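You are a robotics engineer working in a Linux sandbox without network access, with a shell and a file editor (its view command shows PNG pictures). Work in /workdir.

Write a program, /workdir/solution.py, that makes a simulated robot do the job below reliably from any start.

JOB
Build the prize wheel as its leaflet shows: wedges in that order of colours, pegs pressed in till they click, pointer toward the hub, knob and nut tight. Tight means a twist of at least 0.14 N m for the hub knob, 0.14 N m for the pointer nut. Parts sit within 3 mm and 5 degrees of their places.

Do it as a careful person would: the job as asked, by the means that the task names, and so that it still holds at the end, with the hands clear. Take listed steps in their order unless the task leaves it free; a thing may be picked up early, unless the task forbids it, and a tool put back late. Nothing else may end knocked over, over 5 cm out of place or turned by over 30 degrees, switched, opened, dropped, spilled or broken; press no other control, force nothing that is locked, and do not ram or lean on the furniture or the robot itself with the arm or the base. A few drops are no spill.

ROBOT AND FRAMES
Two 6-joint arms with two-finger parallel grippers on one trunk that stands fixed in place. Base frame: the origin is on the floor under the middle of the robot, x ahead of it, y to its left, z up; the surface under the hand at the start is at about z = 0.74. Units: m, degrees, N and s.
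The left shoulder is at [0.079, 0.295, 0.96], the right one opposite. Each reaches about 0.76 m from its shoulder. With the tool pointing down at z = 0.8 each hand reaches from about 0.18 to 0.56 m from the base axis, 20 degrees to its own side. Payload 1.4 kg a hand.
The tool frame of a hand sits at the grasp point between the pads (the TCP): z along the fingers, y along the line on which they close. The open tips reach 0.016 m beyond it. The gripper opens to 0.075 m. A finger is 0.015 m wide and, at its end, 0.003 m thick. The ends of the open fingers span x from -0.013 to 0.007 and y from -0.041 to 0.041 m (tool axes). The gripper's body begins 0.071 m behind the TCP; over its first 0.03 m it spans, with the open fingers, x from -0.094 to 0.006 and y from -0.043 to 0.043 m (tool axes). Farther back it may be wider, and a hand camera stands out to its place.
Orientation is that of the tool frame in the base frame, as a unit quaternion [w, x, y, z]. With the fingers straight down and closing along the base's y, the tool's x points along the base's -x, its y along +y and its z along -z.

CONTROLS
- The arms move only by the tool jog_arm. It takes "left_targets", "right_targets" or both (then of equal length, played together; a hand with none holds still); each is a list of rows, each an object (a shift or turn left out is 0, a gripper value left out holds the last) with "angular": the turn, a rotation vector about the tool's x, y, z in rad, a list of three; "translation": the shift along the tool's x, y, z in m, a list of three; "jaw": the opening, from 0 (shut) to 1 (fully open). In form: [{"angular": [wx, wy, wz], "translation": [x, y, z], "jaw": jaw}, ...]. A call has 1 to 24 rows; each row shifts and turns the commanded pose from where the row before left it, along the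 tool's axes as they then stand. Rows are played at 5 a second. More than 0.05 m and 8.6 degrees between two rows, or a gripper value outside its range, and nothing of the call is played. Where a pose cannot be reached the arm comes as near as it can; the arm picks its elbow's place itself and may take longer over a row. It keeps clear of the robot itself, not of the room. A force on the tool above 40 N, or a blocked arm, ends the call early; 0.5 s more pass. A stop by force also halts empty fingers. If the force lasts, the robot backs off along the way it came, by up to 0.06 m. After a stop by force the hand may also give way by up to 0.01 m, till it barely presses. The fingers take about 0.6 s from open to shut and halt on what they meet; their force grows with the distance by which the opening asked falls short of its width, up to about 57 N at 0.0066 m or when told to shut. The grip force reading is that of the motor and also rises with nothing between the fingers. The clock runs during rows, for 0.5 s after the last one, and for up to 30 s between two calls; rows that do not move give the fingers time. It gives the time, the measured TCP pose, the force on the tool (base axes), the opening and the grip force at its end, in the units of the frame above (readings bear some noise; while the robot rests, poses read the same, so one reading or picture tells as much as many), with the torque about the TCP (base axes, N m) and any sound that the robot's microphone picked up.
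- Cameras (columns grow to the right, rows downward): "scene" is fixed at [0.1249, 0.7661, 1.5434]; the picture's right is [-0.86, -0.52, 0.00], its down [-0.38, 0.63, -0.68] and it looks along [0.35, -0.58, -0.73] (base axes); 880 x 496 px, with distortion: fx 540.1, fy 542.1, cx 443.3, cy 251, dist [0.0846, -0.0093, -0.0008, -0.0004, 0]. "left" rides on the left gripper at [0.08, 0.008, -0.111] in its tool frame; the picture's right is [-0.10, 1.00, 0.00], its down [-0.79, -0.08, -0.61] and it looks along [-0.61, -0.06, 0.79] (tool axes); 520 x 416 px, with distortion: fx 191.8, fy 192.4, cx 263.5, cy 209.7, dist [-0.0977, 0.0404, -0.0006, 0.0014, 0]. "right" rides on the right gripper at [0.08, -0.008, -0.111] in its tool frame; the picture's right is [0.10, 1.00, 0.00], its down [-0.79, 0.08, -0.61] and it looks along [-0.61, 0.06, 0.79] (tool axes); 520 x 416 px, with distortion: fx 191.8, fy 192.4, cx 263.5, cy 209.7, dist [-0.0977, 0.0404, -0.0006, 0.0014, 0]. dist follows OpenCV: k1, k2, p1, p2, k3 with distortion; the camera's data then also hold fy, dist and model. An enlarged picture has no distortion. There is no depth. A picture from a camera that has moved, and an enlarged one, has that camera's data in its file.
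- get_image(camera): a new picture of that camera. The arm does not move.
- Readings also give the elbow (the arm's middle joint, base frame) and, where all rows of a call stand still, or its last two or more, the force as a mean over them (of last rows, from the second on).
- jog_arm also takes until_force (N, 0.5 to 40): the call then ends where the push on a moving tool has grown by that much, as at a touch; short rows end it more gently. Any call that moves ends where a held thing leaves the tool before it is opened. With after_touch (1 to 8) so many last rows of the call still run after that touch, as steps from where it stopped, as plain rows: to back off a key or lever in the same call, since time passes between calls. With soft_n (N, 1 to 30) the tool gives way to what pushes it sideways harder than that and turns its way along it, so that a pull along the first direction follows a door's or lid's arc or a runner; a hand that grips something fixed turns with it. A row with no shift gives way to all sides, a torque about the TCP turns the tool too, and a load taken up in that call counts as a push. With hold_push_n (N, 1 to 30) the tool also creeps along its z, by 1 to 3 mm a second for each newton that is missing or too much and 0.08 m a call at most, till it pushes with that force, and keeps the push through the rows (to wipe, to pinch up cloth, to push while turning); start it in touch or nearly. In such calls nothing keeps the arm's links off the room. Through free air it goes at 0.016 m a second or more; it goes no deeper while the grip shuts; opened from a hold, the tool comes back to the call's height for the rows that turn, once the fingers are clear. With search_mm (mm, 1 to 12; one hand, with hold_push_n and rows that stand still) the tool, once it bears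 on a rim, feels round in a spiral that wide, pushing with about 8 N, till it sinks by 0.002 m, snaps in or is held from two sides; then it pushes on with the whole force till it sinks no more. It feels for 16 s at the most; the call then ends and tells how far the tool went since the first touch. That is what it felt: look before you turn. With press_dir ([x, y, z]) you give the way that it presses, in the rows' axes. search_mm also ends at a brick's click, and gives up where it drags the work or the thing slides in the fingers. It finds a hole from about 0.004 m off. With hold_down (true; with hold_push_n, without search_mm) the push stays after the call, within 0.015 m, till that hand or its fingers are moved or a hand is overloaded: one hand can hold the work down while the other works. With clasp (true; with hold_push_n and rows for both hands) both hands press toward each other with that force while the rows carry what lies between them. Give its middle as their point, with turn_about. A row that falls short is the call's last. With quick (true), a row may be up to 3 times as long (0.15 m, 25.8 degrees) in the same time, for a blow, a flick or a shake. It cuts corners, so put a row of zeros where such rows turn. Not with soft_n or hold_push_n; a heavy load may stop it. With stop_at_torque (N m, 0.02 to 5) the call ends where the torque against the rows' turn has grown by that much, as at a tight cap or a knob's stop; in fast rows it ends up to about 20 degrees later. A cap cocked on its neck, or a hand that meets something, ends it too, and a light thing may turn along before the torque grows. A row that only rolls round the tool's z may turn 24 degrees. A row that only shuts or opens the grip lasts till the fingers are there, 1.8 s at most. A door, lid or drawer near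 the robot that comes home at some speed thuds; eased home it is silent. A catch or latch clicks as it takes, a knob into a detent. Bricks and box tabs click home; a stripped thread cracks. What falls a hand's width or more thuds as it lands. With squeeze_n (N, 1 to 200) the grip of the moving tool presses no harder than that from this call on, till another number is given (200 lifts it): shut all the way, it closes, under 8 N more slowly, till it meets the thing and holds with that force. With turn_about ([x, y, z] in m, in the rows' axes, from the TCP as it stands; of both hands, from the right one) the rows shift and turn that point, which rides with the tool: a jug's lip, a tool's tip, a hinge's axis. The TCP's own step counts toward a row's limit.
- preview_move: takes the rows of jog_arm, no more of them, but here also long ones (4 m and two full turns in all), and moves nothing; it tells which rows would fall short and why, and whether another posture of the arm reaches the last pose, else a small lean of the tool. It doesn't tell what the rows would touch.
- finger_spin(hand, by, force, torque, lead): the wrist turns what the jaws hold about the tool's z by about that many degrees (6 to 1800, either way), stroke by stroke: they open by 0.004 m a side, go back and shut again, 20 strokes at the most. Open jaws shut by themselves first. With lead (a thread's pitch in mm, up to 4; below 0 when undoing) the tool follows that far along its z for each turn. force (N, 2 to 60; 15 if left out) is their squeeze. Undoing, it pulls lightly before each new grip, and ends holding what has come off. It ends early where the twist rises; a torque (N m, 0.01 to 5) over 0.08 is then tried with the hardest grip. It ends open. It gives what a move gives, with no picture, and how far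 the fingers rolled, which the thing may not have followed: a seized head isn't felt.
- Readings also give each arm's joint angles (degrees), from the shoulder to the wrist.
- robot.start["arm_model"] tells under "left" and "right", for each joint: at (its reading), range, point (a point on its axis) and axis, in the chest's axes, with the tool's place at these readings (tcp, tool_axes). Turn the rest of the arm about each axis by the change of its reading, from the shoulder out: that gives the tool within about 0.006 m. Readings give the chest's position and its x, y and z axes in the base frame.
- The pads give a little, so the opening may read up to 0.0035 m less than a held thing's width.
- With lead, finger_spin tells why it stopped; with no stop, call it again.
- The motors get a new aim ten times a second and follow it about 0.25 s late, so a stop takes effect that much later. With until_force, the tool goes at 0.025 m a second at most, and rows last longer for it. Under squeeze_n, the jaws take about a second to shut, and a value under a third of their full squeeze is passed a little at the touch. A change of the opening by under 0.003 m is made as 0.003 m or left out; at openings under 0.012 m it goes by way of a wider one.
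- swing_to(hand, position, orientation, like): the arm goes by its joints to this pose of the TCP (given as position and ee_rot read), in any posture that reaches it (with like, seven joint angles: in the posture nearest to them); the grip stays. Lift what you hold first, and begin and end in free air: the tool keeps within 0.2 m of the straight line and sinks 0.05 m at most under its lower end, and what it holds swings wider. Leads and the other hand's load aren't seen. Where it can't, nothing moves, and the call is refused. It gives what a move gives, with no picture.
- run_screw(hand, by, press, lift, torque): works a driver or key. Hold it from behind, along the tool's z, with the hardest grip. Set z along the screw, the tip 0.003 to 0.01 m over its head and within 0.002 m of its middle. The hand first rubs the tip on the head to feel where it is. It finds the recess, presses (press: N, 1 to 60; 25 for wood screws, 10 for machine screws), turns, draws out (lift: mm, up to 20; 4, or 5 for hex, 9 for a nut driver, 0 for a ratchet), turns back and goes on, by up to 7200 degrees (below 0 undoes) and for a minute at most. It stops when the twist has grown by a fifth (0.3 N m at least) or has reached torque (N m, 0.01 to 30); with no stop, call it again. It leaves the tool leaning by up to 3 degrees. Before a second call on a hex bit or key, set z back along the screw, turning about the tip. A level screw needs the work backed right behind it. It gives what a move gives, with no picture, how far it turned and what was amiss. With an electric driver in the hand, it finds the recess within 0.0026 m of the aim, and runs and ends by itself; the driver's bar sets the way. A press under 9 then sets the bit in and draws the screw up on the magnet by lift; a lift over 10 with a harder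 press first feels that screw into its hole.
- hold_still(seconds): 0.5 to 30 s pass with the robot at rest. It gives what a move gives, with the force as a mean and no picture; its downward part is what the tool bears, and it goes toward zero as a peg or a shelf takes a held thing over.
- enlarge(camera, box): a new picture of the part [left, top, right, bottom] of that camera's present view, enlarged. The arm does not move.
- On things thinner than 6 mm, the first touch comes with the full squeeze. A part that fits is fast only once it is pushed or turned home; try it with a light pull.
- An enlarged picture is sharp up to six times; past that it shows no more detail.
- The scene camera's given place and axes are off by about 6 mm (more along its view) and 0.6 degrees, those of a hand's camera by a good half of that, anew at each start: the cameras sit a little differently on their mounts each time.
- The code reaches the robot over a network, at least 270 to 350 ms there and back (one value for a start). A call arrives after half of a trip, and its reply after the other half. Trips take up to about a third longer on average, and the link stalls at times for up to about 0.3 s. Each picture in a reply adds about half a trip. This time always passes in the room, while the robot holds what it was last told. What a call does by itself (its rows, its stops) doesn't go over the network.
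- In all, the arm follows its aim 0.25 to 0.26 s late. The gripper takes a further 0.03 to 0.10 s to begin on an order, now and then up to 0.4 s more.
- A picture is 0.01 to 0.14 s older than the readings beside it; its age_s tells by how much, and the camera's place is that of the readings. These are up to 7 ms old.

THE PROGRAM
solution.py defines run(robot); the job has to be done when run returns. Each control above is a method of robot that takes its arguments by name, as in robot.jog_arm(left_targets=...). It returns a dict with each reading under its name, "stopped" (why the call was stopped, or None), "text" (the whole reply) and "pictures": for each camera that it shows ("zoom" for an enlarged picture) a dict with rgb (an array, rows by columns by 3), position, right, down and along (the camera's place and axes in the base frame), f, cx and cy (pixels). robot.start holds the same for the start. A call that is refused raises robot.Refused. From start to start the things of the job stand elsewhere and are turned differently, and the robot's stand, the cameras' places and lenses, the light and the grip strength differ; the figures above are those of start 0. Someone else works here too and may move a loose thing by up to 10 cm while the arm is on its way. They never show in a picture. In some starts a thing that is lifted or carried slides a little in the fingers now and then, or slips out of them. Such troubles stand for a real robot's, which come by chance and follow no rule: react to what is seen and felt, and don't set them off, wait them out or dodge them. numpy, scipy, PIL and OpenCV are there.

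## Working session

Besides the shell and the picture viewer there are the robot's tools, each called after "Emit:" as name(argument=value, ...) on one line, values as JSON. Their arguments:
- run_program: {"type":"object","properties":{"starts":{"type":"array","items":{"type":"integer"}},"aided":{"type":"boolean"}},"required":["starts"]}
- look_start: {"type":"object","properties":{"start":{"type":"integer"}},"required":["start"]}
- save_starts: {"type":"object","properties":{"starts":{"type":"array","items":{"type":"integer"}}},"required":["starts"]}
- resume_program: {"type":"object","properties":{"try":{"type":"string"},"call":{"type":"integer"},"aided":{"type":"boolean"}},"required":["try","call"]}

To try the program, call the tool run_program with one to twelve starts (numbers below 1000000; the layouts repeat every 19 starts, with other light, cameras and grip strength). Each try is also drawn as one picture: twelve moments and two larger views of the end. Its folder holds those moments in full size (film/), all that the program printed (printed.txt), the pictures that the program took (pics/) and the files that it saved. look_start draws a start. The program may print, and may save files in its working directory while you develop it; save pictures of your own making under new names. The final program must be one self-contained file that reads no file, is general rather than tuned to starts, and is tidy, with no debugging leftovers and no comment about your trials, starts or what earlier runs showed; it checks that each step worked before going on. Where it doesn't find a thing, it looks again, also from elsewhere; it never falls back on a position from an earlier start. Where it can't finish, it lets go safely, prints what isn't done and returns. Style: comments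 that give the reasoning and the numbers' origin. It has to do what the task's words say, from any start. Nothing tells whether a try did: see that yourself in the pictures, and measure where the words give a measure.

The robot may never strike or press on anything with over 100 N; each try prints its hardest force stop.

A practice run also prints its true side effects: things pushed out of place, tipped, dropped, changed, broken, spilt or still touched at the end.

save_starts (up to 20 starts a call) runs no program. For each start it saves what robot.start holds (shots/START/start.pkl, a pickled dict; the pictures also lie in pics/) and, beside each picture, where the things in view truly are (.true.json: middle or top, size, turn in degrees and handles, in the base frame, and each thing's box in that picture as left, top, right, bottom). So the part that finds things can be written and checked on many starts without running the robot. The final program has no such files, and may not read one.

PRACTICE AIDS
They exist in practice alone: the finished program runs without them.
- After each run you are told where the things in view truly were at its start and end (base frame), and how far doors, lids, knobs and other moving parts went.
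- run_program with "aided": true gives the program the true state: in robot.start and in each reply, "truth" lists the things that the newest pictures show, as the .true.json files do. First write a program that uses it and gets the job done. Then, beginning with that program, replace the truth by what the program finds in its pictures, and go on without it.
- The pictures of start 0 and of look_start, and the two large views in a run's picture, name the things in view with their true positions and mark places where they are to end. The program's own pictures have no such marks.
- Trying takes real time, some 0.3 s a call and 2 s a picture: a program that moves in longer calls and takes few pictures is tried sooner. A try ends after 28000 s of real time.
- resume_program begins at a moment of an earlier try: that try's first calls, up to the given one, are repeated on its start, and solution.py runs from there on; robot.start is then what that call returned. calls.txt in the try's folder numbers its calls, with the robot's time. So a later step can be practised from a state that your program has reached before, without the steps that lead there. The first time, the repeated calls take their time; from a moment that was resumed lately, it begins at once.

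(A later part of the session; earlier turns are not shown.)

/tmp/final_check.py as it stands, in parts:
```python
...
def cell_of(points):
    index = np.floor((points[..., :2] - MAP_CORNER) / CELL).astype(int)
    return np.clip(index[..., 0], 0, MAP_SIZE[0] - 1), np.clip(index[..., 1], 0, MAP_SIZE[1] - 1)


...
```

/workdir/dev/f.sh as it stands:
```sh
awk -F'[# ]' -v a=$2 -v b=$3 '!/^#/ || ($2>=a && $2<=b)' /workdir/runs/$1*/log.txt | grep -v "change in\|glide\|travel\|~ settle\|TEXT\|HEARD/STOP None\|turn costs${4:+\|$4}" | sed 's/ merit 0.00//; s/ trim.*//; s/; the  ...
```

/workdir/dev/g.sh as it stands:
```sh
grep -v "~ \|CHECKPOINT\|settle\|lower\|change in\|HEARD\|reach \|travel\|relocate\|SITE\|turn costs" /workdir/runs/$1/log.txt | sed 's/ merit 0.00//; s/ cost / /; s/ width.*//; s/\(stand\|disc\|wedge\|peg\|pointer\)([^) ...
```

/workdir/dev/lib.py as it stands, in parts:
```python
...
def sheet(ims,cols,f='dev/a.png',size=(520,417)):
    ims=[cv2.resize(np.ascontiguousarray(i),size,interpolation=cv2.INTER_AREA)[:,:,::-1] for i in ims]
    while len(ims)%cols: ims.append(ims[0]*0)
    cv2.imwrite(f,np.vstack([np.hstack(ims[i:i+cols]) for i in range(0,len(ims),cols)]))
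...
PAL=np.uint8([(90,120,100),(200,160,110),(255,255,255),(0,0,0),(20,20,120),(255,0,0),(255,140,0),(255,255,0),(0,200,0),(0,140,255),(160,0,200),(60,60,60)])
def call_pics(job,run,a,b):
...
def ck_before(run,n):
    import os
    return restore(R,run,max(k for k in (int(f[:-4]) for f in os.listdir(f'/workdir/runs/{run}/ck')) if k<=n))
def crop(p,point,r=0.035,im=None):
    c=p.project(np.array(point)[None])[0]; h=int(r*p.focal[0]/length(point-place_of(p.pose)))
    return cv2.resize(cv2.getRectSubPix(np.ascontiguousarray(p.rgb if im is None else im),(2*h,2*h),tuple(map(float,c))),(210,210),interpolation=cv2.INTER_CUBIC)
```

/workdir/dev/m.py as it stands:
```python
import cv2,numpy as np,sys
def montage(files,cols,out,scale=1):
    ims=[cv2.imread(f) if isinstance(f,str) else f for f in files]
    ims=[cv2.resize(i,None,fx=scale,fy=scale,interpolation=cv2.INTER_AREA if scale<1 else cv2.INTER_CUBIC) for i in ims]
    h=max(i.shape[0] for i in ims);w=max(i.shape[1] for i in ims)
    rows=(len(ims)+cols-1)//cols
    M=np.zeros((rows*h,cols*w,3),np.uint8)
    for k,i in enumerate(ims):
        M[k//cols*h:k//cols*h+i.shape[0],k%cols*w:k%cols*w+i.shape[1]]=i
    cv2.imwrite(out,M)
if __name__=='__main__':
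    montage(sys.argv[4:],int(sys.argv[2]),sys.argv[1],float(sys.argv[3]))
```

Emit:
run_program(starts=[60,63,64,65,67,70,71,72,73,74,75,76], aided=true)

```text
start 60: the program ran to its end; ended at 2569 s after 950 calls; force stops 0; side effects: none; picture: runs/053_start60/film.png
truly, at the start (base frame, m): wheel stand middle [0.559, -0.034, 0.79], turned -89.0 degrees; thrust bearing middle [0.681, 0.072, 0.746], turned -123.0 degrees; wheel disc middle [0.559, 0.238, 0.756], turned 23.0 degrees; prize wedge middle [0.556, -0.193, 0.746], turned -171.0 degrees; prize wedge middle [0.319, -0.358, 0.746], turned 40.0 degrees; prize wedge middle [0.471, -0.286, 0.746], turned 179.0 degrees; prize wedge middle [0.328, -0.247, 0.746], turned -135.0 degrees; prize wedge middle [0.584, -0.324, 0.746], turned -154.0 degrees; prize wedge middle [0.373, -0.085, 0.746], turned -177.0 degrees; hub collar middle [0.602, 0.101, 0.745], turned 141.0 degrees; pointer post middle [0.487, -0.216, 0.77], turned 158.0 degrees; pointer middle [0.371, 0.367, 0.745], turned -90.0 degrees; wheel peg middle [0.423, 0.021, 0.747], turned -75.0 degrees; wheel peg middle [0.418, 0.208, 0.747], turned 36.0 degrees; wheel peg middle [0.455, 0.016, 0.747], turned -75.0 degrees; wheel peg middle [0.43, 0.101, 0.747], turned -147.0 degrees
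truly, at the end (base frame, m): wheel stand middle [0.411, -0.081, 0.79], turned -90.0 degrees; thrust bearing middle [0.699, 0.042, 0.748], turned -119.0 degrees; wheel disc middle [0.559, 0.238, 0.756], turned 23.0 degrees; prize wedge middle [0.556, -0.193, 0.746], turned -171.0 degrees; prize wedge middle [0.319, -0.358, 0.746], turned 40.0 degrees; prize wedge middle [0.471, -0.286, 0.746], turned 179.0 degrees; prize wedge middle [0.328, -0.247, 0.746], turned -135.0 degrees; prize wedge middle [0.584, -0.324, 0.746], turned -154.0 degrees; prize wedge middle [0.407, -0.248, 0.746], turned 162.0 degrees; hub collar middle [0.602, 0.101, 0.745], turned 141.0 degrees; pointer post middle [0.487, -0.216, 0.77], turned 158.0 degrees; pointer middle [0.371, 0.367, 0.745], turned -90.0 degrees; wheel peg middle [0.423, 0.287, 0.747], turned -27.0 degrees; wheel peg middle [0.418, 0.208, 0.747], turned 36.0 degrees; wheel peg middle [0.417, 0.147, 0.747], turned 112.0 degrees; wheel peg middle [0.43, 0.101, 0.747], turned -147.0 degrees
Mishap: the peg 5 is not where it was.
Mishap: the fingers did not close on the peg 5.
Mishap: the left arm was stopped at 497 s: stopped in row 6 (left hand): the held thing left the tool; the commanded pose is now the measured one.
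Mishap: the bearing is nowhere to be seen.
Mishap: the bearing is nowhere to be seen.
Mishap: the bearing is not where it was.
Mishap: the bearing is nowhere to be seen.
Mishap: the bearing is not where it was.
Mishap: the bearing is nowhere to be seen.
Mishap: the bearing is nowhere to be seen.
Not done: bearing, disc, red wedge, yellow wedge, blue wedge, orange wedge, green wedge, purple wedge, peg 1, peg 2, peg 3, peg 4, peg 5, peg 6, collar, knob, post, pointer, nut

start 63: the program ran to its end; ended at 3223 s after 1393 calls; force stops 0; side effects: none; picture: runs/053_start63/film.png
truly, at the start (base frame, m): wheel stand middle [0.54, 0.019, 0.79], turned -90.0 degrees; thrust bearing middle [0.422, -0.026, 0.746], turned 65.0 degrees; wheel disc middle [0.599, 0.372, 0.756], turned 118.0 degrees; prize wedge middle [0.623, -0.134, 0.746], turned 176.0 degrees; prize wedge middle [0.375, -0.274, 0.746], turned -171.0 degrees; prize wedge middle [0.496, -0.263, 0.746], turned -170.0 degrees; prize wedge middle [0.392, -0.134, 0.746], turned 174.0 degrees; prize wedge middle [0.591, -0.267, 0.746], turned 59.0 degrees; prize wedge middle [0.526, -0.154, 0.746], turned 172.0 degrees; hub collar middle [0.433, 0.04, 0.745], turned 31.0 degrees; pointer post middle [0.631, 0.101, 0.77], turned -177.0 degrees; pointer middle [0.44, 0.248, 0.745], turned 154.0 degrees; wheel peg middle [0.328, 0.084, 0.747], turned 104.0 degrees; wheel peg middle [0.463, 0.165, 0.747], turned 172.0 degrees; wheel peg middle [0.637, 0.183, 0.747], turned -159.0 degrees; wheel peg middle [0.353, 0.011, 0.747], turned -129.0 degrees
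truly, at the end (base frame, m): wheel stand middle [0.386, -0.081, 0.79], turned -90.0 degrees; thrust bearing middle [0.386, -0.055, 0.767], turned 28.0 degrees; wheel disc middle [0.386, -0.055, 0.789], turned 149.0 degrees; prize wedge middle [0.385, -0.11, 0.791], turned -91.0 degrees; prize wedge middle [0.433, -0.083, 0.791], turned -31.0 degrees; prize wedge middle [0.433, -0.028, 0.791], turned 29.0 degrees; prize wedge middle [0.387, 0.0, 0.791], turned 89.0 degrees; prize wedge middle [0.339, -0.027, 0.791], turned 149.0 degrees; prize wedge middle [0.338, -0.082, 0.791], turned -151.0 degrees; hub collar middle [0.386, -0.055, 0.81], turned -1.0 degrees; pointer post middle [0.387, -0.158, 0.791], turned 151.0 degrees; pointer middle [0.386, -0.138, 0.826], turned -90.0 degrees; wheel peg middle [0.44, -0.025, 0.795], turned 157.0 degrees; wheel peg middle [0.333, -0.023, 0.795], turned 150.0 degrees; wheel peg middle [0.387, 0.007, 0.795], turned 165.0 degrees; wheel peg middle [0.332, -0.085, 0.795], turned -134.0 degrees
The prize wheel is built.

start 64: the program ran to its end; ended at 3433 s after 1509 calls; force stops 0; side effects: none; picture: runs/053_start64/film.png
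truly, at the start (base frame, m): wheel stand middle [0.562, -0.034, 0.79], turned -95.0 degrees; thrust bearing middle [0.328, -0.053, 0.746], turned 117.0 degrees; wheel disc middle [0.6, 0.289, 0.756], turned 12.0 degrees; prize wedge middle [0.594, -0.234, 0.746], turned -76.0 degrees; prize wedge middle [0.376, -0.319, 0.746], turned 178.0 degrees; prize wedge middle [0.466, -0.336, 0.746], turned 122.0 degrees; prize wedge middle [0.396, -0.204, 0.746], turned 166.0 degrees; prize wedge middle [0.582, -0.336, 0.746], turned 19.0 degrees; prize wedge middle [0.479, -0.22, 0.746], turned 170.0 degrees; hub collar middle [0.304, 0.098, 0.745], turned 153.0 degrees; pointer post middle [0.425, -0.054, 0.77], turned 55.0 degrees; pointer middle [0.406, 0.142, 0.745], turned -83.0 degrees; wheel peg middle [0.317, 0.015, 0.747], turned -70.0 degrees; wheel peg middle [0.307, 0.171, 0.747], turned 163.0 degrees; wheel peg middle [0.419, 0.266, 0.747], turned -160.0 degrees; wheel peg middle [0.471, 0.294, 0.747], turned 162.0 degrees
truly, at the end (base frame, m): wheel stand middle [0.437, -0.062, 0.79], turned -94.0 degrees; wheel disc middle [0.439, -0.036, 0.789], turned -155.0 degrees; prize wedge middle [0.435, -0.091, 0.791], turned -95.0 degrees; prize wedge middle [0.484, -0.067, 0.791], turned -35.0 degrees; prize wedge middle [0.489, -0.013, 0.791], turned 25.0 degrees; prize wedge middle [0.444, 0.018, 0.791], turned 85.0 degrees; prize wedge middle [0.394, -0.005, 0.791], turned 145.0 degrees; prize wedge middle [0.39, -0.059, 0.791], turned -155.0 degrees; hub collar middle [0.439, -0.036, 0.81], turned 103.0 degrees; pointer post middle [0.431, -0.138, 0.791], turned 22.0 degrees; pointer middle [0.432, -0.118, 0.826], turned -95.0 degrees; wheel peg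 middle [0.495, -0.01, 0.795], turned 87.0 degrees; wheel peg middle [0.444, 0.026, 0.795], turned 0.0 degrees; wheel peg middle [0.388, -0.001, 0.795], turned 50.0 degrees; wheel peg middle [0.383, -0.063, 0.795], turned -26.0 degrees; wheel peg middle [0.49, -0.072, 0.795], turned 95.0 degrees
Mishap: the green wedge is not where it was.
Mishap: the pointer does not go in.
The prize wheel is built.

start 65: the program ran to its end; ended at 3272 s after 1446 calls; force stops 0; side effects: none; picture: runs/053_start65/film.png
truly, at the start (base frame, m): wheel stand middle [0.63, -0.036, 0.79], turned -89.0 degrees; thrust bearing middle [0.416, -0.073, 0.746], turned 168.0 degrees; wheel disc middle [0.66, 0.227, 0.756], turned 127.0 degrees; prize wedge middle [0.715, -0.208, 0.746], turned 176.0 degrees; prize wedge middle [0.468, -0.297, 0.746], turned 176.0 degrees; prize wedge middle [0.559, -0.347, 0.746], turned -41.0 degrees; prize wedge middle [0.445, -0.18, 0.746], turned -178.0 degrees; prize wedge middle [0.667, -0.34, 0.746], turned -173.0 degrees; prize wedge middle [0.575, -0.23, 0.746], turned 17.0 degrees; hub collar middle [0.524, -0.13, 0.745], turned -5.0 degrees; pointer post middle [0.507, 0.312, 0.77], turned 154.0 degrees; pointer middle [0.485, 0.015, 0.745], turned -15.0 degrees; wheel peg middle [0.544, 0.434, 0.747], turned -171.0 degrees; wheel peg middle [0.507, 0.067, 0.747], turned 170.0 degrees; wheel peg middle [0.479, -0.078, 0.747], turned -164.0 degrees; wheel peg middle [0.478, 0.356, 0.747], turned 72.0 degrees
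truly, at the end (base frame, m): wheel stand middle [0.46, -0.142, 0.79], turned -86.0 degrees; thrust bearing middle [0.458, -0.116, 0.767], turned 134.0 degrees; wheel disc middle [0.458, -0.116, 0.789], turned 153.0 degrees; prize wedge middle [0.461, -0.172, 0.791], turned -87.0 degrees; prize wedge middle [0.507, -0.141, 0.791], turned -27.0 degrees; prize wedge middle [0.504, -0.086, 0.791], turned 33.0 degrees; prize wedge middle [0.455, -0.062, 0.791], turned 93.0 degrees; prize wedge middle [0.409, -0.092, 0.791], turned 153.0 degrees; prize wedge middle [0.413, -0.146, 0.791], turned -147.0 degrees; hub collar middle [0.458, -0.116, 0.81], turned 15.0 degrees; pointer post middle [0.466, -0.218, 0.791], turned 125.0 degrees; pointer middle [0.464, -0.198, 0.826], turned -87.0 degrees; wheel peg middle [0.51, -0.082, 0.795], turned 153.0 degrees; wheel peg middle [0.406, -0.15, 0.795], turned 150.0 degrees; wheel peg middle [0.462, -0.178, 0.795], turned -150.0 degrees; wheel peg middle [0.514, -0.144, 0.795], turned -67.0 degrees
The prize wheel is built.

start 67: the program ran to its end; ended at 3050 s after 1327 calls; force stops 0; side effects: none; picture: runs/053_start67/film.png
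truly, at the start (base frame, m): wheel stand middle [0.629, 0.036, 0.79], turned -95.0 degrees; thrust bearing middle [0.372, -0.001, 0.746], turned -28.0 degrees; wheel disc middle [0.617, 0.313, 0.756], turned -88.0 degrees; prize wedge middle [0.634, -0.192, 0.746], turned -95.0 degrees; prize wedge middle [0.407, -0.257, 0.746], turned -165.0 degrees; prize wedge middle [0.556, -0.306, 0.746], turned 18.0 degrees; prize wedge middle [0.449, -0.053, 0.746], turned -24.0 degrees; prize wedge middle [0.652, -0.285, 0.746], turned -26.0 degrees; prize wedge middle [0.448, -0.153, 0.746], turned -76.0 degrees; hub collar middle [0.519, -0.031, 0.745], turned -157.0 degrees; pointer post middle [0.501, 0.284, 0.77], turned 72.0 degrees; pointer middle [0.473, 0.454, 0.745], turned 23.0 degrees; wheel peg middle [0.435, 0.017, 0.747], turned 89.0 degrees; wheel peg middle [0.455, 0.303, 0.747], turned 23.0 degrees; wheel peg middle [0.498, 0.236, 0.747], turned 163.0 degrees; wheel peg middle [0.401, 0.404, 0.747], turned 125.0 degrees
truly, at the end (base frame, m): wheel stand middle [0.409, -0.012, 0.79], turned -92.0 degrees; thrust bearing middle [0.41, 0.014, 0.767], turned -12.0 degrees; wheel disc middle [0.41, 0.015, 0.789], turned -92.0 degrees; prize wedge middle [0.408, -0.04, 0.791], turned -92.0 degrees; prize wedge middle [0.456, -0.014, 0.791], turned -32.0 degrees; prize wedge middle [0.458, 0.04, 0.791], turned 28.0 degrees; prize wedge middle [0.412, 0.069, 0.791], turned 88.0 degrees; prize wedge middle [0.364, 0.044, 0.791], turned 148.0 degrees; prize wedge middle [0.362, -0.011, 0.791], turned -152.0 degrees; hub collar middle [0.41, 0.015, 0.81], turned -128.0 degrees; pointer post middle [0.407, -0.088, 0.791], turned 31.0 degrees; pointer middle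 [0.407, -0.067, 0.826], turned -92.0 degrees; wheel peg middle [0.408, -0.047, 0.795], turned 154.0 degrees; wheel peg middle [0.355, -0.014, 0.795], turned 167.0 degrees; wheel peg middle [0.358, 0.048, 0.795], turned 87.0 degrees; wheel peg middle [0.412, 0.077, 0.795], turned 168.0 degrees
The prize wheel is built.

start 70: the program ran to its end; ended at 3258 s after 1420 calls; force stops 0; side effects: none; picture: runs/053_start70/film.png
truly, at the start (base frame, m): wheel stand middle [0.575, 0.033, 0.79], turned -81.0 degrees; thrust bearing middle [0.301, 0.241, 0.746], turned -14.0 degrees; wheel disc middle [0.556, 0.354, 0.756], turned 21.0 degrees; prize wedge middle [0.576, -0.137, 0.746], turned -179.0 degrees; prize wedge middle [0.327, -0.256, 0.746], turned 28.0 degrees; prize wedge middle [0.451, -0.274, 0.746], turned -77.0 degrees; prize wedge middle [0.383, -0.126, 0.746], turned 179.0 degrees; prize wedge middle [0.557, -0.255, 0.746], turned -21.0 degrees; prize wedge middle [0.474, -0.133, 0.746], turned 127.0 degrees; hub collar middle [0.391, 0.05, 0.745], turned 166.0 degrees; pointer post middle [0.406, 0.258, 0.77], turned 133.0 degrees; pointer middle [0.446, 0.145, 0.745], turned -9.0 degrees; wheel peg middle [0.396, 0.357, 0.747], turned 93.0 degrees; wheel peg middle [0.397, 0.438, 0.747], turned 133.0 degrees; wheel peg middle [0.375, 0.391, 0.747], turned 83.0 degrees; wheel peg middle [0.306, 0.161, 0.747], turned -126.0 degrees
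truly, at the end (base frame, m): wheel stand middle [0.416, 0.011, 0.79], turned -76.0 degrees; wheel disc middle [0.409, 0.036, 0.789], turned 45.0 degrees; prize wedge middle [0.423, -0.016, 0.791], turned -75.0 degrees; prize wedge middle [0.462, 0.022, 0.791], turned -15.0 degrees; prize wedge middle [0.447, 0.075, 0.791], turned 45.0 degrees; prize wedge middle [0.394, 0.089, 0.791], turned 105.0 degrees; prize wedge middle [0.356, 0.05, 0.791], turned 165.0 degrees; prize wedge middle [0.37, -0.003, 0.791], turned -135.0 degrees; hub collar middle [0.409, 0.036, 0.81], turned 135.0 degrees; pointer post middle [0.434, -0.063, 0.791], turned 101.0 degrees; pointer middle [0.429, -0.044, 0.826], turned -75.0 degrees; wheel peg middle [0.469, 0.02, 0.795], turned -130.0 degrees; wheel peg middle [0.425, -0.024, 0.795], turned -93.0 degrees; wheel peg middle [0.365, -0.008, 0.795], turned -142.0 degrees; wheel peg middle [0.452, 0.08, 0.795], turned -103.0 degrees; wheel peg middle [0.349, 0.052, 0.795], turned -67.0 degrees
The prize wheel is built.

start 71: the program ran to its end; ended at 3128 s after 1355 calls; force stops 0; side effects: none; picture: runs/053_start71/film.png
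truly, at the start (base frame, m): wheel stand middle [0.6, 0.119, 0.79], turned -88.0 degrees; thrust bearing middle [0.415, 0.029, 0.746], turned -84.0 degrees; wheel disc middle [0.64, 0.411, 0.756], turned 62.0 degrees; prize wedge middle [0.631, -0.087, 0.746], turned -150.0 degrees; prize wedge middle [0.414, -0.188, 0.746], turned 164.0 degrees; prize wedge middle [0.521, -0.178, 0.746], turned -173.0 degrees; prize wedge middle [0.438, -0.063, 0.746], turned -173.0 degrees; prize wedge middle [0.61, -0.192, 0.746], turned -80.0 degrees; prize wedge middle [0.543, -0.045, 0.746], turned -180.0 degrees; hub collar middle [0.452, 0.214, 0.745], turned -108.0 degrees; pointer post middle [0.432, 0.143, 0.77], turned -76.0 degrees; pointer middle [0.448, 0.575, 0.745], turned 93.0 degrees; wheel peg middle [0.592, 0.256, 0.747], turned -149.0 degrees; wheel peg middle [0.493, 0.152, 0.747], turned 145.0 degrees; wheel peg middle [0.469, 0.32, 0.747], turned -134.0 degrees; wheel peg middle [0.371, 0.494, 0.747], turned 101.0 degrees
truly, at the end (base frame, m): wheel stand middle [0.412, 0.105, 0.79], turned -91.0 degrees; thrust bearing middle [0.413, 0.131, 0.767], turned -155.0 degrees; wheel disc middle [0.413, 0.131, 0.789], turned -151.0 degrees; prize wedge middle [0.412, 0.077, 0.791], turned -91.0 degrees; prize wedge middle [0.46, 0.103, 0.791], turned -31.0 degrees; prize wedge middle [0.461, 0.158, 0.791], turned 29.0 degrees; prize wedge middle [0.414, 0.186, 0.791], turned 89.0 degrees; prize wedge middle [0.366, 0.159, 0.791], turned 149.0 degrees; prize wedge middle [0.365, 0.105, 0.791], turned -151.0 degrees; hub collar middle [0.413, 0.132, 0.81], turned -139.0 degrees; pointer post middle [0.411, 0.029, 0.791], turned -138.0 degrees; pointer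 middle [0.411, 0.049, 0.826], turned -92.0 degrees; wheel peg middle [0.36, 0.163, 0.795], turned -99.0 degrees; wheel peg middle [0.412, 0.069, 0.795], turned -45.0 degrees; wheel peg middle [0.466, 0.099, 0.795], turned -39.0 degrees; wheel peg middle [0.414, 0.193, 0.795], turned -41.0 degrees
The prize wheel is built.

start 72: the program ran to its end; ended at 3026 s after 1337 calls; force stops 0; side effects: none; picture: runs/053_start72/film.png
truly, at the start (base frame, m): wheel stand middle [0.54, -0.031, 0.79], turned -90.0 degrees; thrust bearing middle [0.439, 0.289, 0.746], turned 142.0 degrees; wheel disc middle [0.575, 0.18, 0.756], turned -86.0 degrees; prize wedge middle [0.582, -0.201, 0.746], turned 78.0 degrees; prize wedge middle [0.388, -0.306, 0.746], turned 34.0 degrees; prize wedge middle [0.489, -0.321, 0.746], turned -179.0 degrees; prize wedge middle [0.384, -0.188, 0.746], turned -165.0 degrees; prize wedge middle [0.581, -0.309, 0.746], turned 114.0 degrees; prize wedge middle [0.484, -0.213, 0.746], turned 11.0 degrees; hub collar middle [0.395, -0.008, 0.745], turned -114.0 degrees; pointer post middle [0.437, 0.087, 0.77], turned -29.0 degrees; pointer middle [0.44, 0.221, 0.745], turned 3.0 degrees; wheel peg middle [0.401, 0.136, 0.747], turned 107.0 degrees; wheel peg middle [0.571, 0.34, 0.747], turned 115.0 degrees; wheel peg middle [0.334, 0.036, 0.747], turned 0.0 degrees; wheel peg middle [0.309, -0.04, 0.747], turned -60.0 degrees
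truly, at the end (base frame, m): wheel stand middle [0.409, -0.101, 0.79], turned -84.0 degrees; thrust bearing middle [0.406, -0.075, 0.767], turned 94.0 degrees; wheel disc middle [0.406, -0.075, 0.789], turned 34.0 degrees; prize wedge middle [0.41, -0.129, 0.791], turned -86.0 degrees; prize wedge middle [0.455, -0.099, 0.791], turned -26.0 degrees; prize wedge middle [0.451, -0.044, 0.791], turned 34.0 degrees; prize wedge middle [0.402, -0.021, 0.791], turned 94.0 degrees; prize wedge middle [0.357, -0.051, 0.791], turned 154.0 degrees; prize wedge middle [0.361, -0.106, 0.791], turned -146.0 degrees; hub collar middle [0.406, -0.075, 0.81], turned 172.0 degrees; pointer post middle [0.417, -0.177, 0.791], turned -50.0 degrees; pointer middle [0.414, -0.157, 0.826], turned -84.0 degrees; wheel peg middle [0.355, -0.11, 0.795], turned -28.0 degrees; wheel peg middle [0.35, -0.048, 0.795], turned -120.0 degrees; wheel peg middle [0.462, -0.102, 0.795], turned -42.0 degrees; wheel peg middle [0.411, -0.137, 0.795], turned -6.0 degrees
The prize wheel is built.

start 73: the program ran to its end; ended at 3418 s after 1513 calls; force stops 0; side effects: none; picture: runs/053_start73/film.png
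truly, at the start (base frame, m): wheel stand middle [0.617, 0.069, 0.79], turned -90.0 degrees; thrust bearing middle [0.476, 0.081, 0.746], turned 140.0 degrees; wheel disc middle [0.609, 0.321, 0.756], turned -85.0 degrees; prize wedge middle [0.655, -0.11, 0.746], turned 167.0 degrees; prize wedge middle [0.398, -0.244, 0.746], turned -95.0 degrees; prize wedge middle [0.513, -0.21, 0.746], turned 17.0 degrees; prize wedge middle [0.436, -0.117, 0.746], turned -179.0 degrees; prize wedge middle [0.655, -0.211, 0.746], turned 91.0 degrees; prize wedge middle [0.525, -0.1, 0.746], turned 178.0 degrees; hub collar middle [0.591, -0.142, 0.745], turned -111.0 degrees; pointer post middle [0.592, -0.097, 0.77], turned 70.0 degrees; pointer middle [0.399, 0.086, 0.745], turned 36.0 degrees; wheel peg middle [0.465, 0.457, 0.747], turned -10.0 degrees; wheel peg middle [0.484, 0.387, 0.747], turned 40.0 degrees; wheel peg middle [0.453, 0.267, 0.747], turned 133.0 degrees; wheel peg middle [0.361, 0.422, 0.747], turned 45.0 degrees
truly, at the end (base frame, m): wheel stand middle [0.415, 0.044, 0.79], turned -85.0 degrees; thrust bearing middle [0.413, 0.07, 0.767], turned 124.0 degrees; wheel disc middle [0.413, 0.07, 0.789], turned -25.0 degrees; prize wedge middle [0.417, 0.015, 0.791], turned -85.0 degrees; prize wedge middle [0.462, 0.047, 0.791], turned -25.0 degrees; prize wedge middle [0.457, 0.101, 0.791], turned 35.0 degrees; prize wedge middle [0.408, 0.125, 0.791], turned 95.0 degrees; prize wedge middle [0.362, 0.093, 0.791], turned 155.0 degrees; prize wedge middle [0.367, 0.039, 0.791], turned -145.0 degrees; hub collar middle [0.413, 0.07, 0.81], turned -140.0 degrees; pointer post middle [0.421, -0.032, 0.791], turned 85.0 degrees; pointer middle [0.419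, -0.012, 0.826], turned -85.0 degrees; wheel peg middle [0.418, 0.008, 0.795], turned -173.0 degrees; wheel peg middle [0.463, 0.106, 0.795], turned 127.0 degrees; wheel peg middle [0.362, 0.035, 0.795], turned 145.0 degrees; wheel peg middle [0.469, 0.044, 0.795], turned -136.0 degrees
The prize wheel is built.

start 74: the program ran to its end; ended at 3348 s after 1455 calls; force stops 0; side effects: none; picture: runs/053_start74/film.png
truly, at the start (base frame, m): wheel stand middle [0.611, 0.039, 0.79], turned -86.0 degrees; thrust bearing middle [0.374, -0.108, 0.746], turned 113.0 degrees; wheel disc middle [0.621, 0.305, 0.756], turned -114.0 degrees; prize wedge middle [0.617, -0.166, 0.746], turned 15.0 degrees; prize wedge middle [0.385, -0.265, 0.746], turned 138.0 degrees; prize wedge middle [0.496, -0.233, 0.746], turned -98.0 degrees; prize wedge middle [0.488, -0.302, 0.746], turned 92.0 degrees; prize wedge middle [0.655, -0.256, 0.746], turned 88.0 degrees; prize wedge middle [0.525, -0.15, 0.746], turned 178.0 degrees; hub collar middle [0.45, -0.13, 0.745], turned -31.0 degrees; pointer post middle [0.418, 0.047, 0.77], turned 85.0 degrees; pointer middle [0.494, 0.123, 0.745], turned -162.0 degrees; wheel peg middle [0.474, 0.344, 0.747], turned 145.0 degrees; wheel peg middle [0.483, 0.193, 0.747], turned 87.0 degrees; wheel peg middle [0.474, 0.057, 0.747], turned 0.0 degrees; wheel peg middle [0.391, -0.051, 0.747], turned -87.0 degrees
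truly, at the end (base frame, m): wheel stand middle [0.416, -0.079, 0.79], turned -79.0 degrees; thrust bearing middle [0.411, -0.054, 0.767], turned 76.0 degrees; wheel disc middle [0.411, -0.053, 0.789], turned 160.0 degrees; prize wedge middle [0.421, -0.107, 0.791], turned -80.0 degrees; prize wedge middle [0.463, -0.072, 0.791], turned -20.0 degrees; prize wedge middle [0.453, -0.018, 0.791], turned 40.0 degrees; prize wedge middle [0.402, 0.001, 0.791], turned 100.0 degrees; prize wedge middle [0.359, -0.034, 0.791], turned 160.0 degrees; prize wedge middle [0.37, -0.088, 0.791], turned -140.0 degrees; hub collar middle [0.412, -0.053, 0.81], turned -7.0 degrees; pointer post middle [0.43, -0.154, 0.791], turned 68.0 degrees; pointer middle [0.426, -0.134, 0.826], turned -80.0 degrees; wheel peg middle [0.353, -0.032, 0.795], turned 89.0 degrees; wheel peg middle [0.47, -0.074, 0.795], turned 61.0 degrees; wheel peg middle [0.459, -0.013, 0.795], turned 128.0 degrees; wheel peg middle [0.401, 0.008, 0.795], turned -146.0 degrees
The prize wheel is built.

start 75: the program ran to its end; ended at 4586 s after 1779 calls; force stops 0; side effects: none; picture: runs/053_start75/film.png
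truly, at the start (base frame, m): wheel stand middle [0.614, 0.007, 0.79], turned -91.0 degrees; thrust bearing middle [0.509, 0.302, 0.746], turned 119.0 degrees; wheel disc middle [0.692, 0.263, 0.756], turned -146.0 degrees; prize wedge middle [0.678, -0.156, 0.746], turned -170.0 degrees; prize wedge middle [0.469, -0.271, 0.746], turned 173.0 degrees; prize wedge middle [0.602, -0.263, 0.746], turned 73.0 degrees; prize wedge middle [0.441, -0.131, 0.746], turned -109.0 degrees; prize wedge middle [0.691, -0.262, 0.746], turned 179.0 degrees; prize wedge middle [0.548, -0.168, 0.746], turned -166.0 degrees; hub collar middle [0.495, 0.05, 0.745], turned -3.0 degrees; pointer post middle [0.62, -0.194, 0.77], turned -9.0 degrees; pointer middle [0.539, 0.234, 0.745], turned -94.0 degrees; wheel peg middle [0.496, 0.376, 0.747], turned 39.0 degrees; wheel peg middle [0.489, 0.105, 0.747], turned -52.0 degrees; wheel peg middle [0.505, -0.028, 0.747], turned -158.0 degrees; wheel peg middle [0.413, 0.076, 0.747], turned 165.0 degrees
truly, at the end (base frame, m): wheel stand middle [0.46, -0.109, 0.79], turned -90.0 degrees; thrust bearing middle [0.46, -0.083, 0.767], turned 57.0 degrees; wheel disc middle [0.46, -0.083, 0.789], turned 30.0 degrees; prize wedge middle [0.46, -0.137, 0.791], turned -90.0 degrees; prize wedge middle [0.508, -0.111, 0.791], turned -30.0 degrees; prize wedge middle [0.507, -0.055, 0.791], turned 30.0 degrees; prize wedge middle [0.46, -0.027, 0.791], turned 90.0 degrees; prize wedge middle [0.413, -0.055, 0.791], turned 150.0 degrees; prize wedge middle [0.412, -0.11, 0.791], turned -150.0 degrees; hub collar middle [0.441, -0.072, 0.797], turned 63.0 degrees; pointer post middle [0.452, -0.274, 0.77], turned -9.0 degrees; pointer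 middle [0.538, 0.236, 0.745], turned -97.0 degrees; wheel peg middle [0.406, -0.114, 0.795], turned -32.0 degrees; wheel peg middle [0.406, -0.052, 0.795], turned 9.0 degrees; wheel peg middle [0.513, -0.052, 0.795], turned -16.0 degrees; wheel peg middle [0.513, -0.114, 0.795], turned -105.0 degrees
Mishap: the left arm was stopped at 1769 s: stopped in row 7 (left hand): the held thing left the tool; the commanded pose is now the measured one.
Mishap: the left arm was stopped at 2074 s: stopped in row 6 (left hand): the held thing left the tool; the commanded pose is now the measured one.
Mishap: no hand can move the collar as it has to.
Mishap: the collar is nowhere to be seen.
Mishap: no hand can move the collar as it has to.
Mishap: the collar is not where it was.
Mishap: the collar is nowhere to be seen.
Mishap: the collar is nowhere to be seen.
Mishap: the right arm was stopped at 3726 s: stopped in row 2 (right hand): the held thing left the tool; the commanded pose is now the measured one.
Mishap: the collar lies too far off for this grip.
Mishap: the collar is not where it was.
Mishap: the collar is nowhere to be seen.
Mishap: no hand can move the collar as it has to.
Mishap: the collar is nowhere to be seen.
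Not done: collar, knob, post, pointer, nut

start 76: the program ran to its end; ended at 3553 s after 1538 calls; force stops 0; side effects: none; picture: runs/053_start76/film.png
truly, at the start (base frame, m): wheel stand middle [0.615, 0.122, 0.79], turned -89.0 degrees; thrust bearing middle [0.506, 0.328, 0.746], turned -123.0 degrees; wheel disc middle [0.657, 0.385, 0.756], turned -152.0 degrees; prize wedge middle [0.662, -0.039, 0.746], turned -179.0 degrees; prize wedge middle [0.52, -0.148, 0.746], turned -115.0 degrees; prize wedge middle [0.452, 0.054, 0.746], turned -35.0 degrees; prize wedge middle [0.432, -0.082, 0.746], turned -177.0 degrees; prize wedge middle [0.641, -0.137, 0.746], turned 179.0 degrees; prize wedge middle [0.565, -0.049, 0.746], turned -171.0 degrees; hub collar middle [0.456, 0.169, 0.745], turned -123.0 degrees; pointer post middle [0.409, 0.138, 0.77], turned 172.0 degrees; pointer middle [0.471, 0.41, 0.745], turned 97.0 degrees; wheel peg middle [0.369, 0.309, 0.747], turned 176.0 degrees; wheel peg middle [0.45, 0.299, 0.747], turned 175.0 degrees; wheel peg middle [0.411, 0.507, 0.747], turned 173.0 degrees; wheel peg middle [0.481, 0.553, 0.747], turned 124.0 degrees
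truly, at the end (base frame, m): wheel stand middle [0.415, 0.103, 0.79], turned -90.0 degrees; thrust bearing middle [0.415, 0.129, 0.767], turned -168.0 degrees; wheel disc middle [0.415, 0.129, 0.789], turned 30.0 degrees; prize wedge middle [0.415, 0.074, 0.791], turned -90.0 degrees; prize wedge middle [0.462, 0.101, 0.791], turned -30.0 degrees; prize wedge middle [0.462, 0.156, 0.791], turned 30.0 degrees; prize wedge middle [0.415, 0.184, 0.791], turned 90.0 degrees; prize wedge middle [0.367, 0.156, 0.791], turned 150.0 degrees; prize wedge middle [0.368, 0.101, 0.791], turned -150.0 degrees; hub collar middle [0.415, 0.129, 0.81], turned -122.0 degrees; pointer post middle [0.415, 0.026, 0.791], turned 139.0 degrees; pointer middle [0.416, 0.047, 0.826], turned -91.0 degrees; wheel peg middle [0.361, 0.097, 0.795], turned -40.0 degrees; wheel peg middle [0.415, 0.067, 0.795], turned 38.0 degrees; wheel peg middle [0.361, 0.159, 0.795], turned 10.0 degrees; wheel peg middle [0.469, 0.098, 0.795], turned 32.0 degrees
Mishap: the disc is not where it was.
Mishap: the right arm was stopped at 1679 s: stopped in row 9 (right hand): the held thing left the tool; the commanded pose is now the measured one.
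The prize wheel is built.
```

```bash
cd /workdir; W=190 bash dev/f.sh 053_start60 150 420 | grep -v "inspect\|settle\|travel" | head -80
```

```text
#150 relocate stand 0.64 [0.4 0.0 -1.9] [3.8 1.7 -0.3]
#150 CHECKPOINT
#150 SITE [412.8 -66.1 0.9] ['peg 5']
#150 PLAN peg 5 right cost 11.38 final False tilt 46.00 width 8.00 span 8.00
#153 spot peg 5 q 0.87 merit 0.75 [-0.3 0.2 -4.8] [1.1 6.2 0.3]
#157 reach peg 5 [0.5 -0.0 2.6]
#159 gap 6.50 of 8.00
#160 ~ T peg(421,148,38 y112 t90)
#161 ~ T peg(416,147,25 y113 t91)
#162 held peg 5 q 0.67 [-0.2 0.4 0.2] [-0.3 0.2 -0.3]
#163 ~ T peg(417,146,13 y113 t91)
#163 lower 19.63 -> 6.84 push 0.00 [-0.1 0.4] 1.70
#164 ~ T peg(417,147,7 y112 t90)
#164 lower 6.84 -> 0.48 push 0.00 [0.8 1.3] 2.60
#166 CHECKPOINT
#166 SITE [412.8 -66.1 0.9] []
#166 HOVER stand right 0.95
#169 sight stand q 0.71 [-0.0 -0.1 0.1] [-0.4 1.8 1.1]
#172 reach stand [0.0 0.1 5.2]
#175 gap 9.70 of 10.00
#176 T stand(416,-80,50 y-91 t0)
#177 T stand(411,-81,51 y-90 t1)
#177 slid [-3.9 18.5 3.1 -3.4 -1.3 0.8]
#180 sight stand q 0.70 [0.1 -0.0 0.3] [-0.2 -0.2 -1.5]
#180 CHECKPOINT
#180 PLAN bearing left cost 9.28 final False tilt 46.00 width 32.00 span 32.00
#185 spot bearing q 0.76 merit 0.72 [0.0 0.1 -2.0] [6.6 -1.1 1.0]
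#188 reach bearing [4.8 -2.4 13.2]
#190 gap 30.20 of 32.00
#191 ~ T bearing(699,42,8 y0 t8)
#191 TROUBLE the left arm was stopped at 497 s: stopped in row 6 (left hand): the held thing left the tool
#194 CHECKPOINT
#305 TROUBLE the bearing is nowhere to be seen
#308 CHECKPOINT
#318 relocate stand 0.69 [-0.3 -0.1 0.4] [1.6 -4.1 0.2]
#318 CHECKPOINT
```

View /workdir/runs/053_start60/film.png

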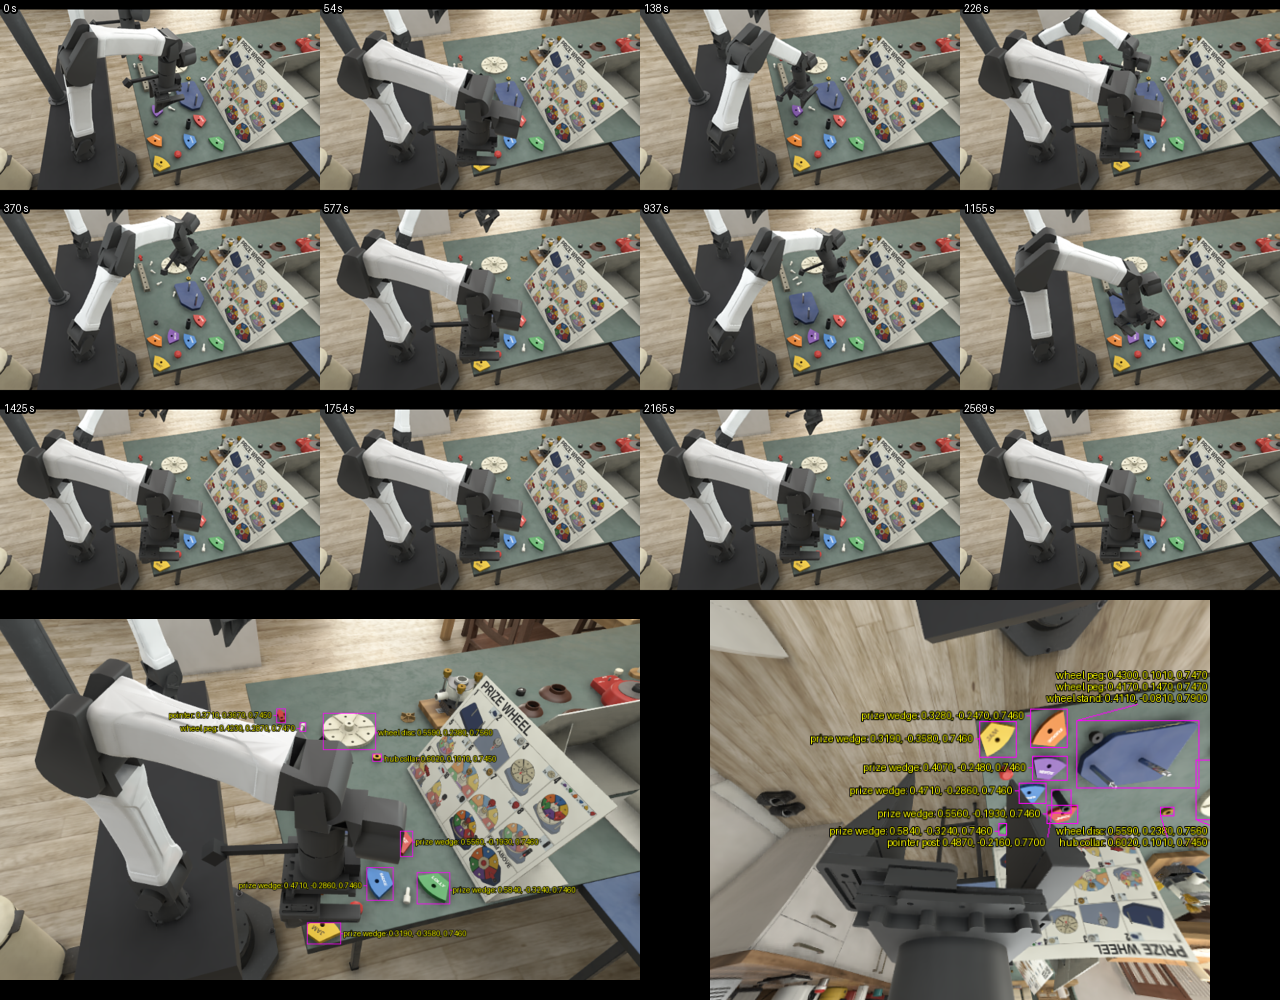

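```bash
cd /workdir; W=190 bash dev/g.sh 053_start60 180 196 | head -40; grep -n "found\|TROUBLE" runs/053_start60/log.txt | tail -12; cat > /tmp/a.py <<'E'
exec(open('/workdir/dev/lib.py').read())
run='053_start60'
job=ck_before(run,194)
P=call_pics(job,run,185,206)
pt=np.array([.699,.042,.008])
ims=[]
for p in P[:4]: ims+=[crop(p,pt,0.07), crop(p,pt,0.07,PAL[p.labels])]
b=job.bench
m=np.dstack([b.fixtures>0,b.inside>0,b.inside>0.05]).astype(np.uint8)*120
c=cell_of(pt); m[c[0]-3:c[0]+3,c[1]-3:c[1]+3]=255
ims+=[P[1].rgb,P[2].rgb,P[3].rgb,m]
sheet(ims,4,size=(400,320))
E
python3 /tmp/a.py
```

```text
#180 sight stand q 0.70 [0.1 -0.0 0.3] [-0.2 -0.2 -1.5]
#180 PLAN bearing left 9.28 final False tilt 46.00
#185 spot bearing q 0.76 merit 0.72 [0.0 0.1 -2.0] [6.6 -1.1 1.0]
#190 gap 30.20 of 32.00
#191 TEXT ['t: 497.1', "left joints allow a turn about the tool's z of: [120.0, -120.0]", 'stopped in row 6 (left hand): the held thing left the tool; the commanded pose is now the measured 
#191 TROUBLE the left arm was stopped at 497 s: stopped in row 6 (left hand): the held thing left the tool; the commanded pose is now the measured one
129:#125 found peg 5 0.75 [477.0 -40.5 8.0] 0
148:#138 TROUBLE the fingers did not close on the peg 5
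222:#191 TROUBLE the left arm was stopped at 497 s: stopped in row 6 (left hand): the held thing left the tool; the commanded pose is now the measured one
303:#305 TROUBLE the bearing is nowhere to be seen
396:#431 TROUBLE the bearing is nowhere to be seen
481:#545 found bearing 0.54 [430.3 -136.1 31.7] 1
487:#548 TROUBLE the bearing is not where it was
572:#665 TROUBLE the bearing is nowhere to be seen
605:#706 found bearing 0.55 [420.8 -128.9 35.6] 1
611:#709 TROUBLE the bearing is not where it was
696:#826 TROUBLE the bearing is nowhere to be seen
783:#945 TROUBLE the bearing is nowhere to be seen
```

View /workdir/dev/a.png

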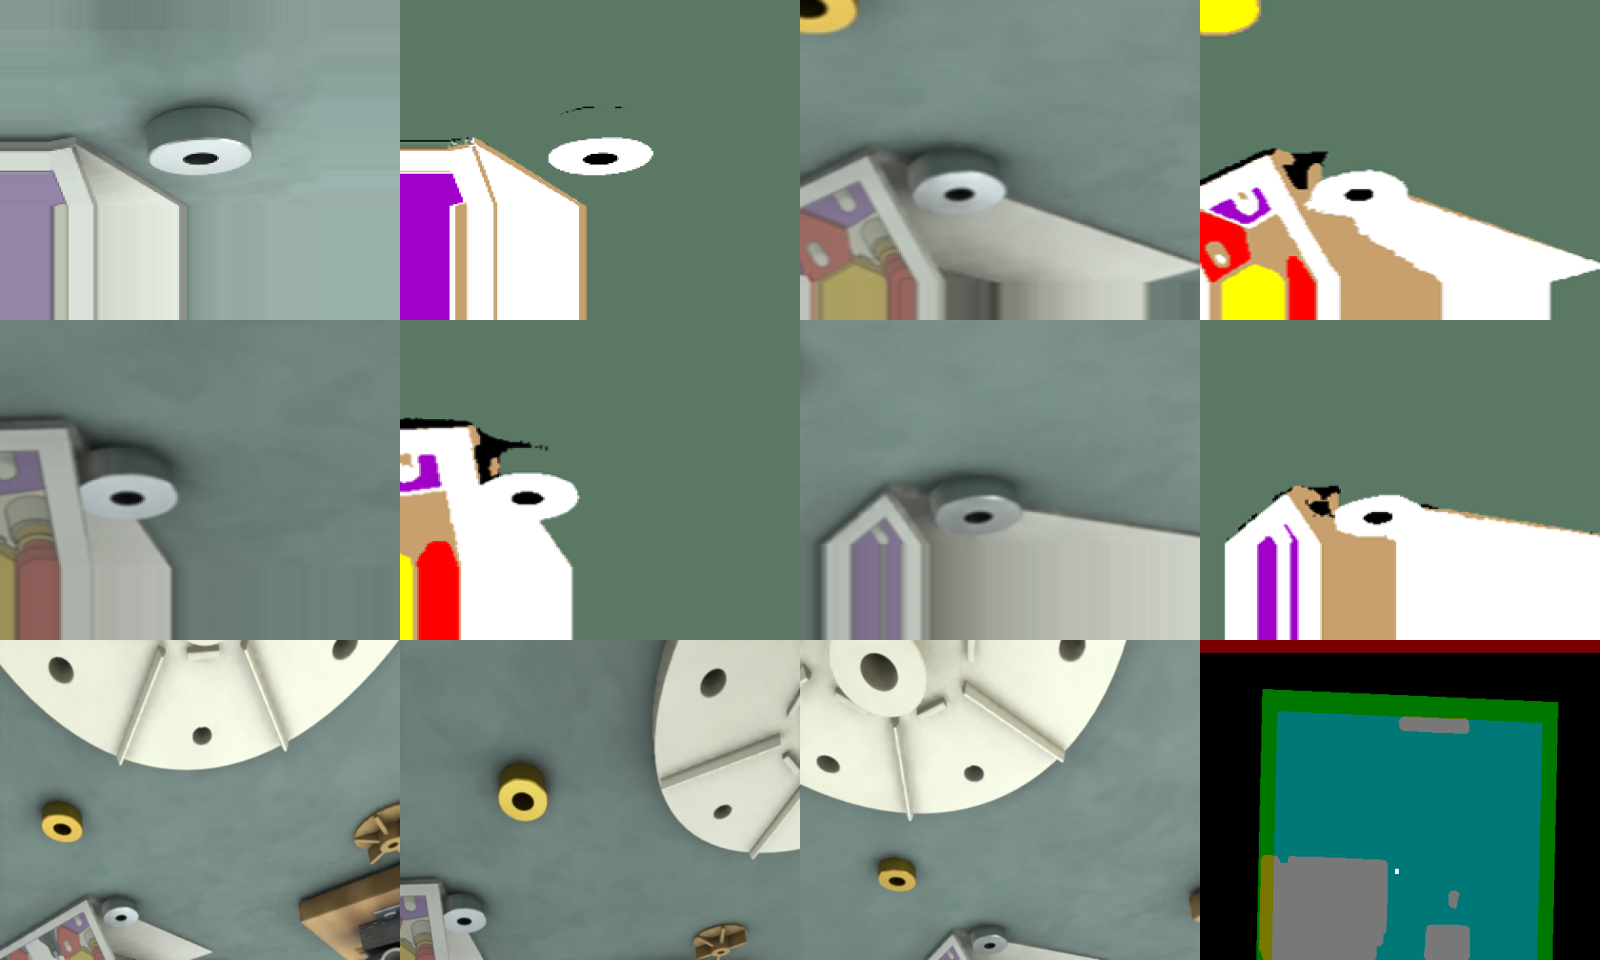

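```bash
cd /workdir; grep -n "TROUBLE\|found collar" runs/053_start75/log.txt | cut -c1-150; n=$(grep "TROUBLE" runs/053_start75/log.txt | sed -n 2p | cut -d' ' -f1 | tr -d '#'); W=190 bash dev/f.sh 053_start75 $((n-14)) $((n+45)) | grep -v "inspect\|settle\|travel" | head -60
```

```text
31:#55 ~ found collar 0.65 [487.7 53.8 -0.6] 0
1097:#730 TROUBLE the left arm was stopped at 1769 s: stopped in row 7 (left hand): the held thing left the tool; the commanded pose is now the measur
1303:#853 TROUBLE the left arm was stopped at 2074 s: stopped in row 6 (left hand): the held thing left the tool; the commanded pose is now the measur
1318:#874 found collar 0.56 [530.3 195.9 -1.3] 0
1479:#990 found collar 0.56 [438.4 -60.4 55.5] 1
1481:#990 TROUBLE no hand can move the collar as it has to
1562:#1104 TROUBLE the collar is nowhere to be seen
1594:#1125 found collar 0.51 [439.0 -60.1 56.4] 1
1596:#1125 TROUBLE no hand can move the collar as it has to
1636:#1157 found collar 0.58 [429.9 -73.8 70.5] 1
1642:#1160 TROUBLE the collar is not where it was
1740:#1277 TROUBLE the collar is nowhere to be seen
1844:#1400 TROUBLE the collar is nowhere to be seen
1898:#1452 found collar 0.41 [426.4 -54.4 68.0] 1
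1917:#1465 TROUBLE the right arm was stopped at 3726 s: stopped in row 2 (right hand): the held thing left the tool; the commanded pose is now the mea
1945:#1480 TROUBLE the collar lies too far off for this grip
1975:#1497 TROUBLE the collar is not where it was
2079:#1620 TROUBLE the collar is nowhere to be seen
2127:#1664 found collar 0.41 [441.4 -73.0 56.2] 1
2129:#1664 TROUBLE no hand can move the collar as it has to
2206:#1774 TROUBLE the collar is nowhere to be seen
#839 slid [26.2 20.4 -2.1 0.4 0.6 -0.2]
#842 sight disc q 0.65 [0.0 -0.0 -0.1] [-0.6 -0.8 -0.2]
#842 CHECKPOINT
#842 PLAN collar left cost 0.51 final True tilt 24.00 width 24.00 span 24.00
#847 spot collar q 0.80 merit 0.55 [0.2 0.6 -0.6] [0.5 0.9 -0.9]
#851 reach collar [-0.7 0.0 2.0]
#852 gap 22.60 of 24.00
#853 ~ T collar(538,191,5 y0 t180)
#853 TROUBLE the left arm was stopped at 2074 s: stopped in row 6 (left hand): the held thing left the tool
#856 CHECKPOINT
#874 found collar 0.56 [530.3 195.9 -1.3] 0
#874 CHECKPOINT
#874 PLAN collar left cost 0.76 final True tilt 24.00 width 24.00 span 24.00
#877 spot collar q 0.62 merit 0.49 [-0.2 -0.3 -0.0] [-1.0 -1.0 -0.4]
#880 reach collar [-3.1 0.1 -1.5]
#882 gap 22.60 of 24.00
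#883 T collar(460,-81,118 y0 t179) pointer(538,236,5 y-97 t0)
#884 ~ T collar(458,-79,110 y0 t179)
#885 held collar q 0.56 [-0.7 -0.2 -0.1] [0.2 -0.3 -0.3]
#885 SLID collar q 0.62 [-2.3 -0.6 0.0] [1.1 -4.4 -2.7]
#886 sight disc q 0.66 [-0.2 -0.1 0.1] [1.6 -1.8 1.0]
#887 ~ T collar(463,-83,103 y0 t179)
#889 ~ T collar(460,-79,96 y0 t178)
#890 ~ T collar(459,-78,90 y0 t178)
#890 probe sunk 1.91 [-0.3 0.3] [0.5 0.6 -0.4]
#891 probe sunk 1.88 [0.0 0.0] [3.7 -3.1 1.6]
#892 probe sunk 2.69 [-0.8 -0.3] [-9.7 7.6 -0.3]
#893 probe sunk 2.36 [-0.4 -0.7] [4.2 -3.9 5.3]
#894 probe sunk 3.00 [-0.4 -0.6] [4.5 -3.9 5.3]
#896 ~ T collar(459,-75,108 y0 t177)
#897 ~ T collar(459,-77,112 y0 t178)
#898 held collar q 0.60 [-0.4 -0.1 0.0] [0.1 -0.3 -0.1]
```

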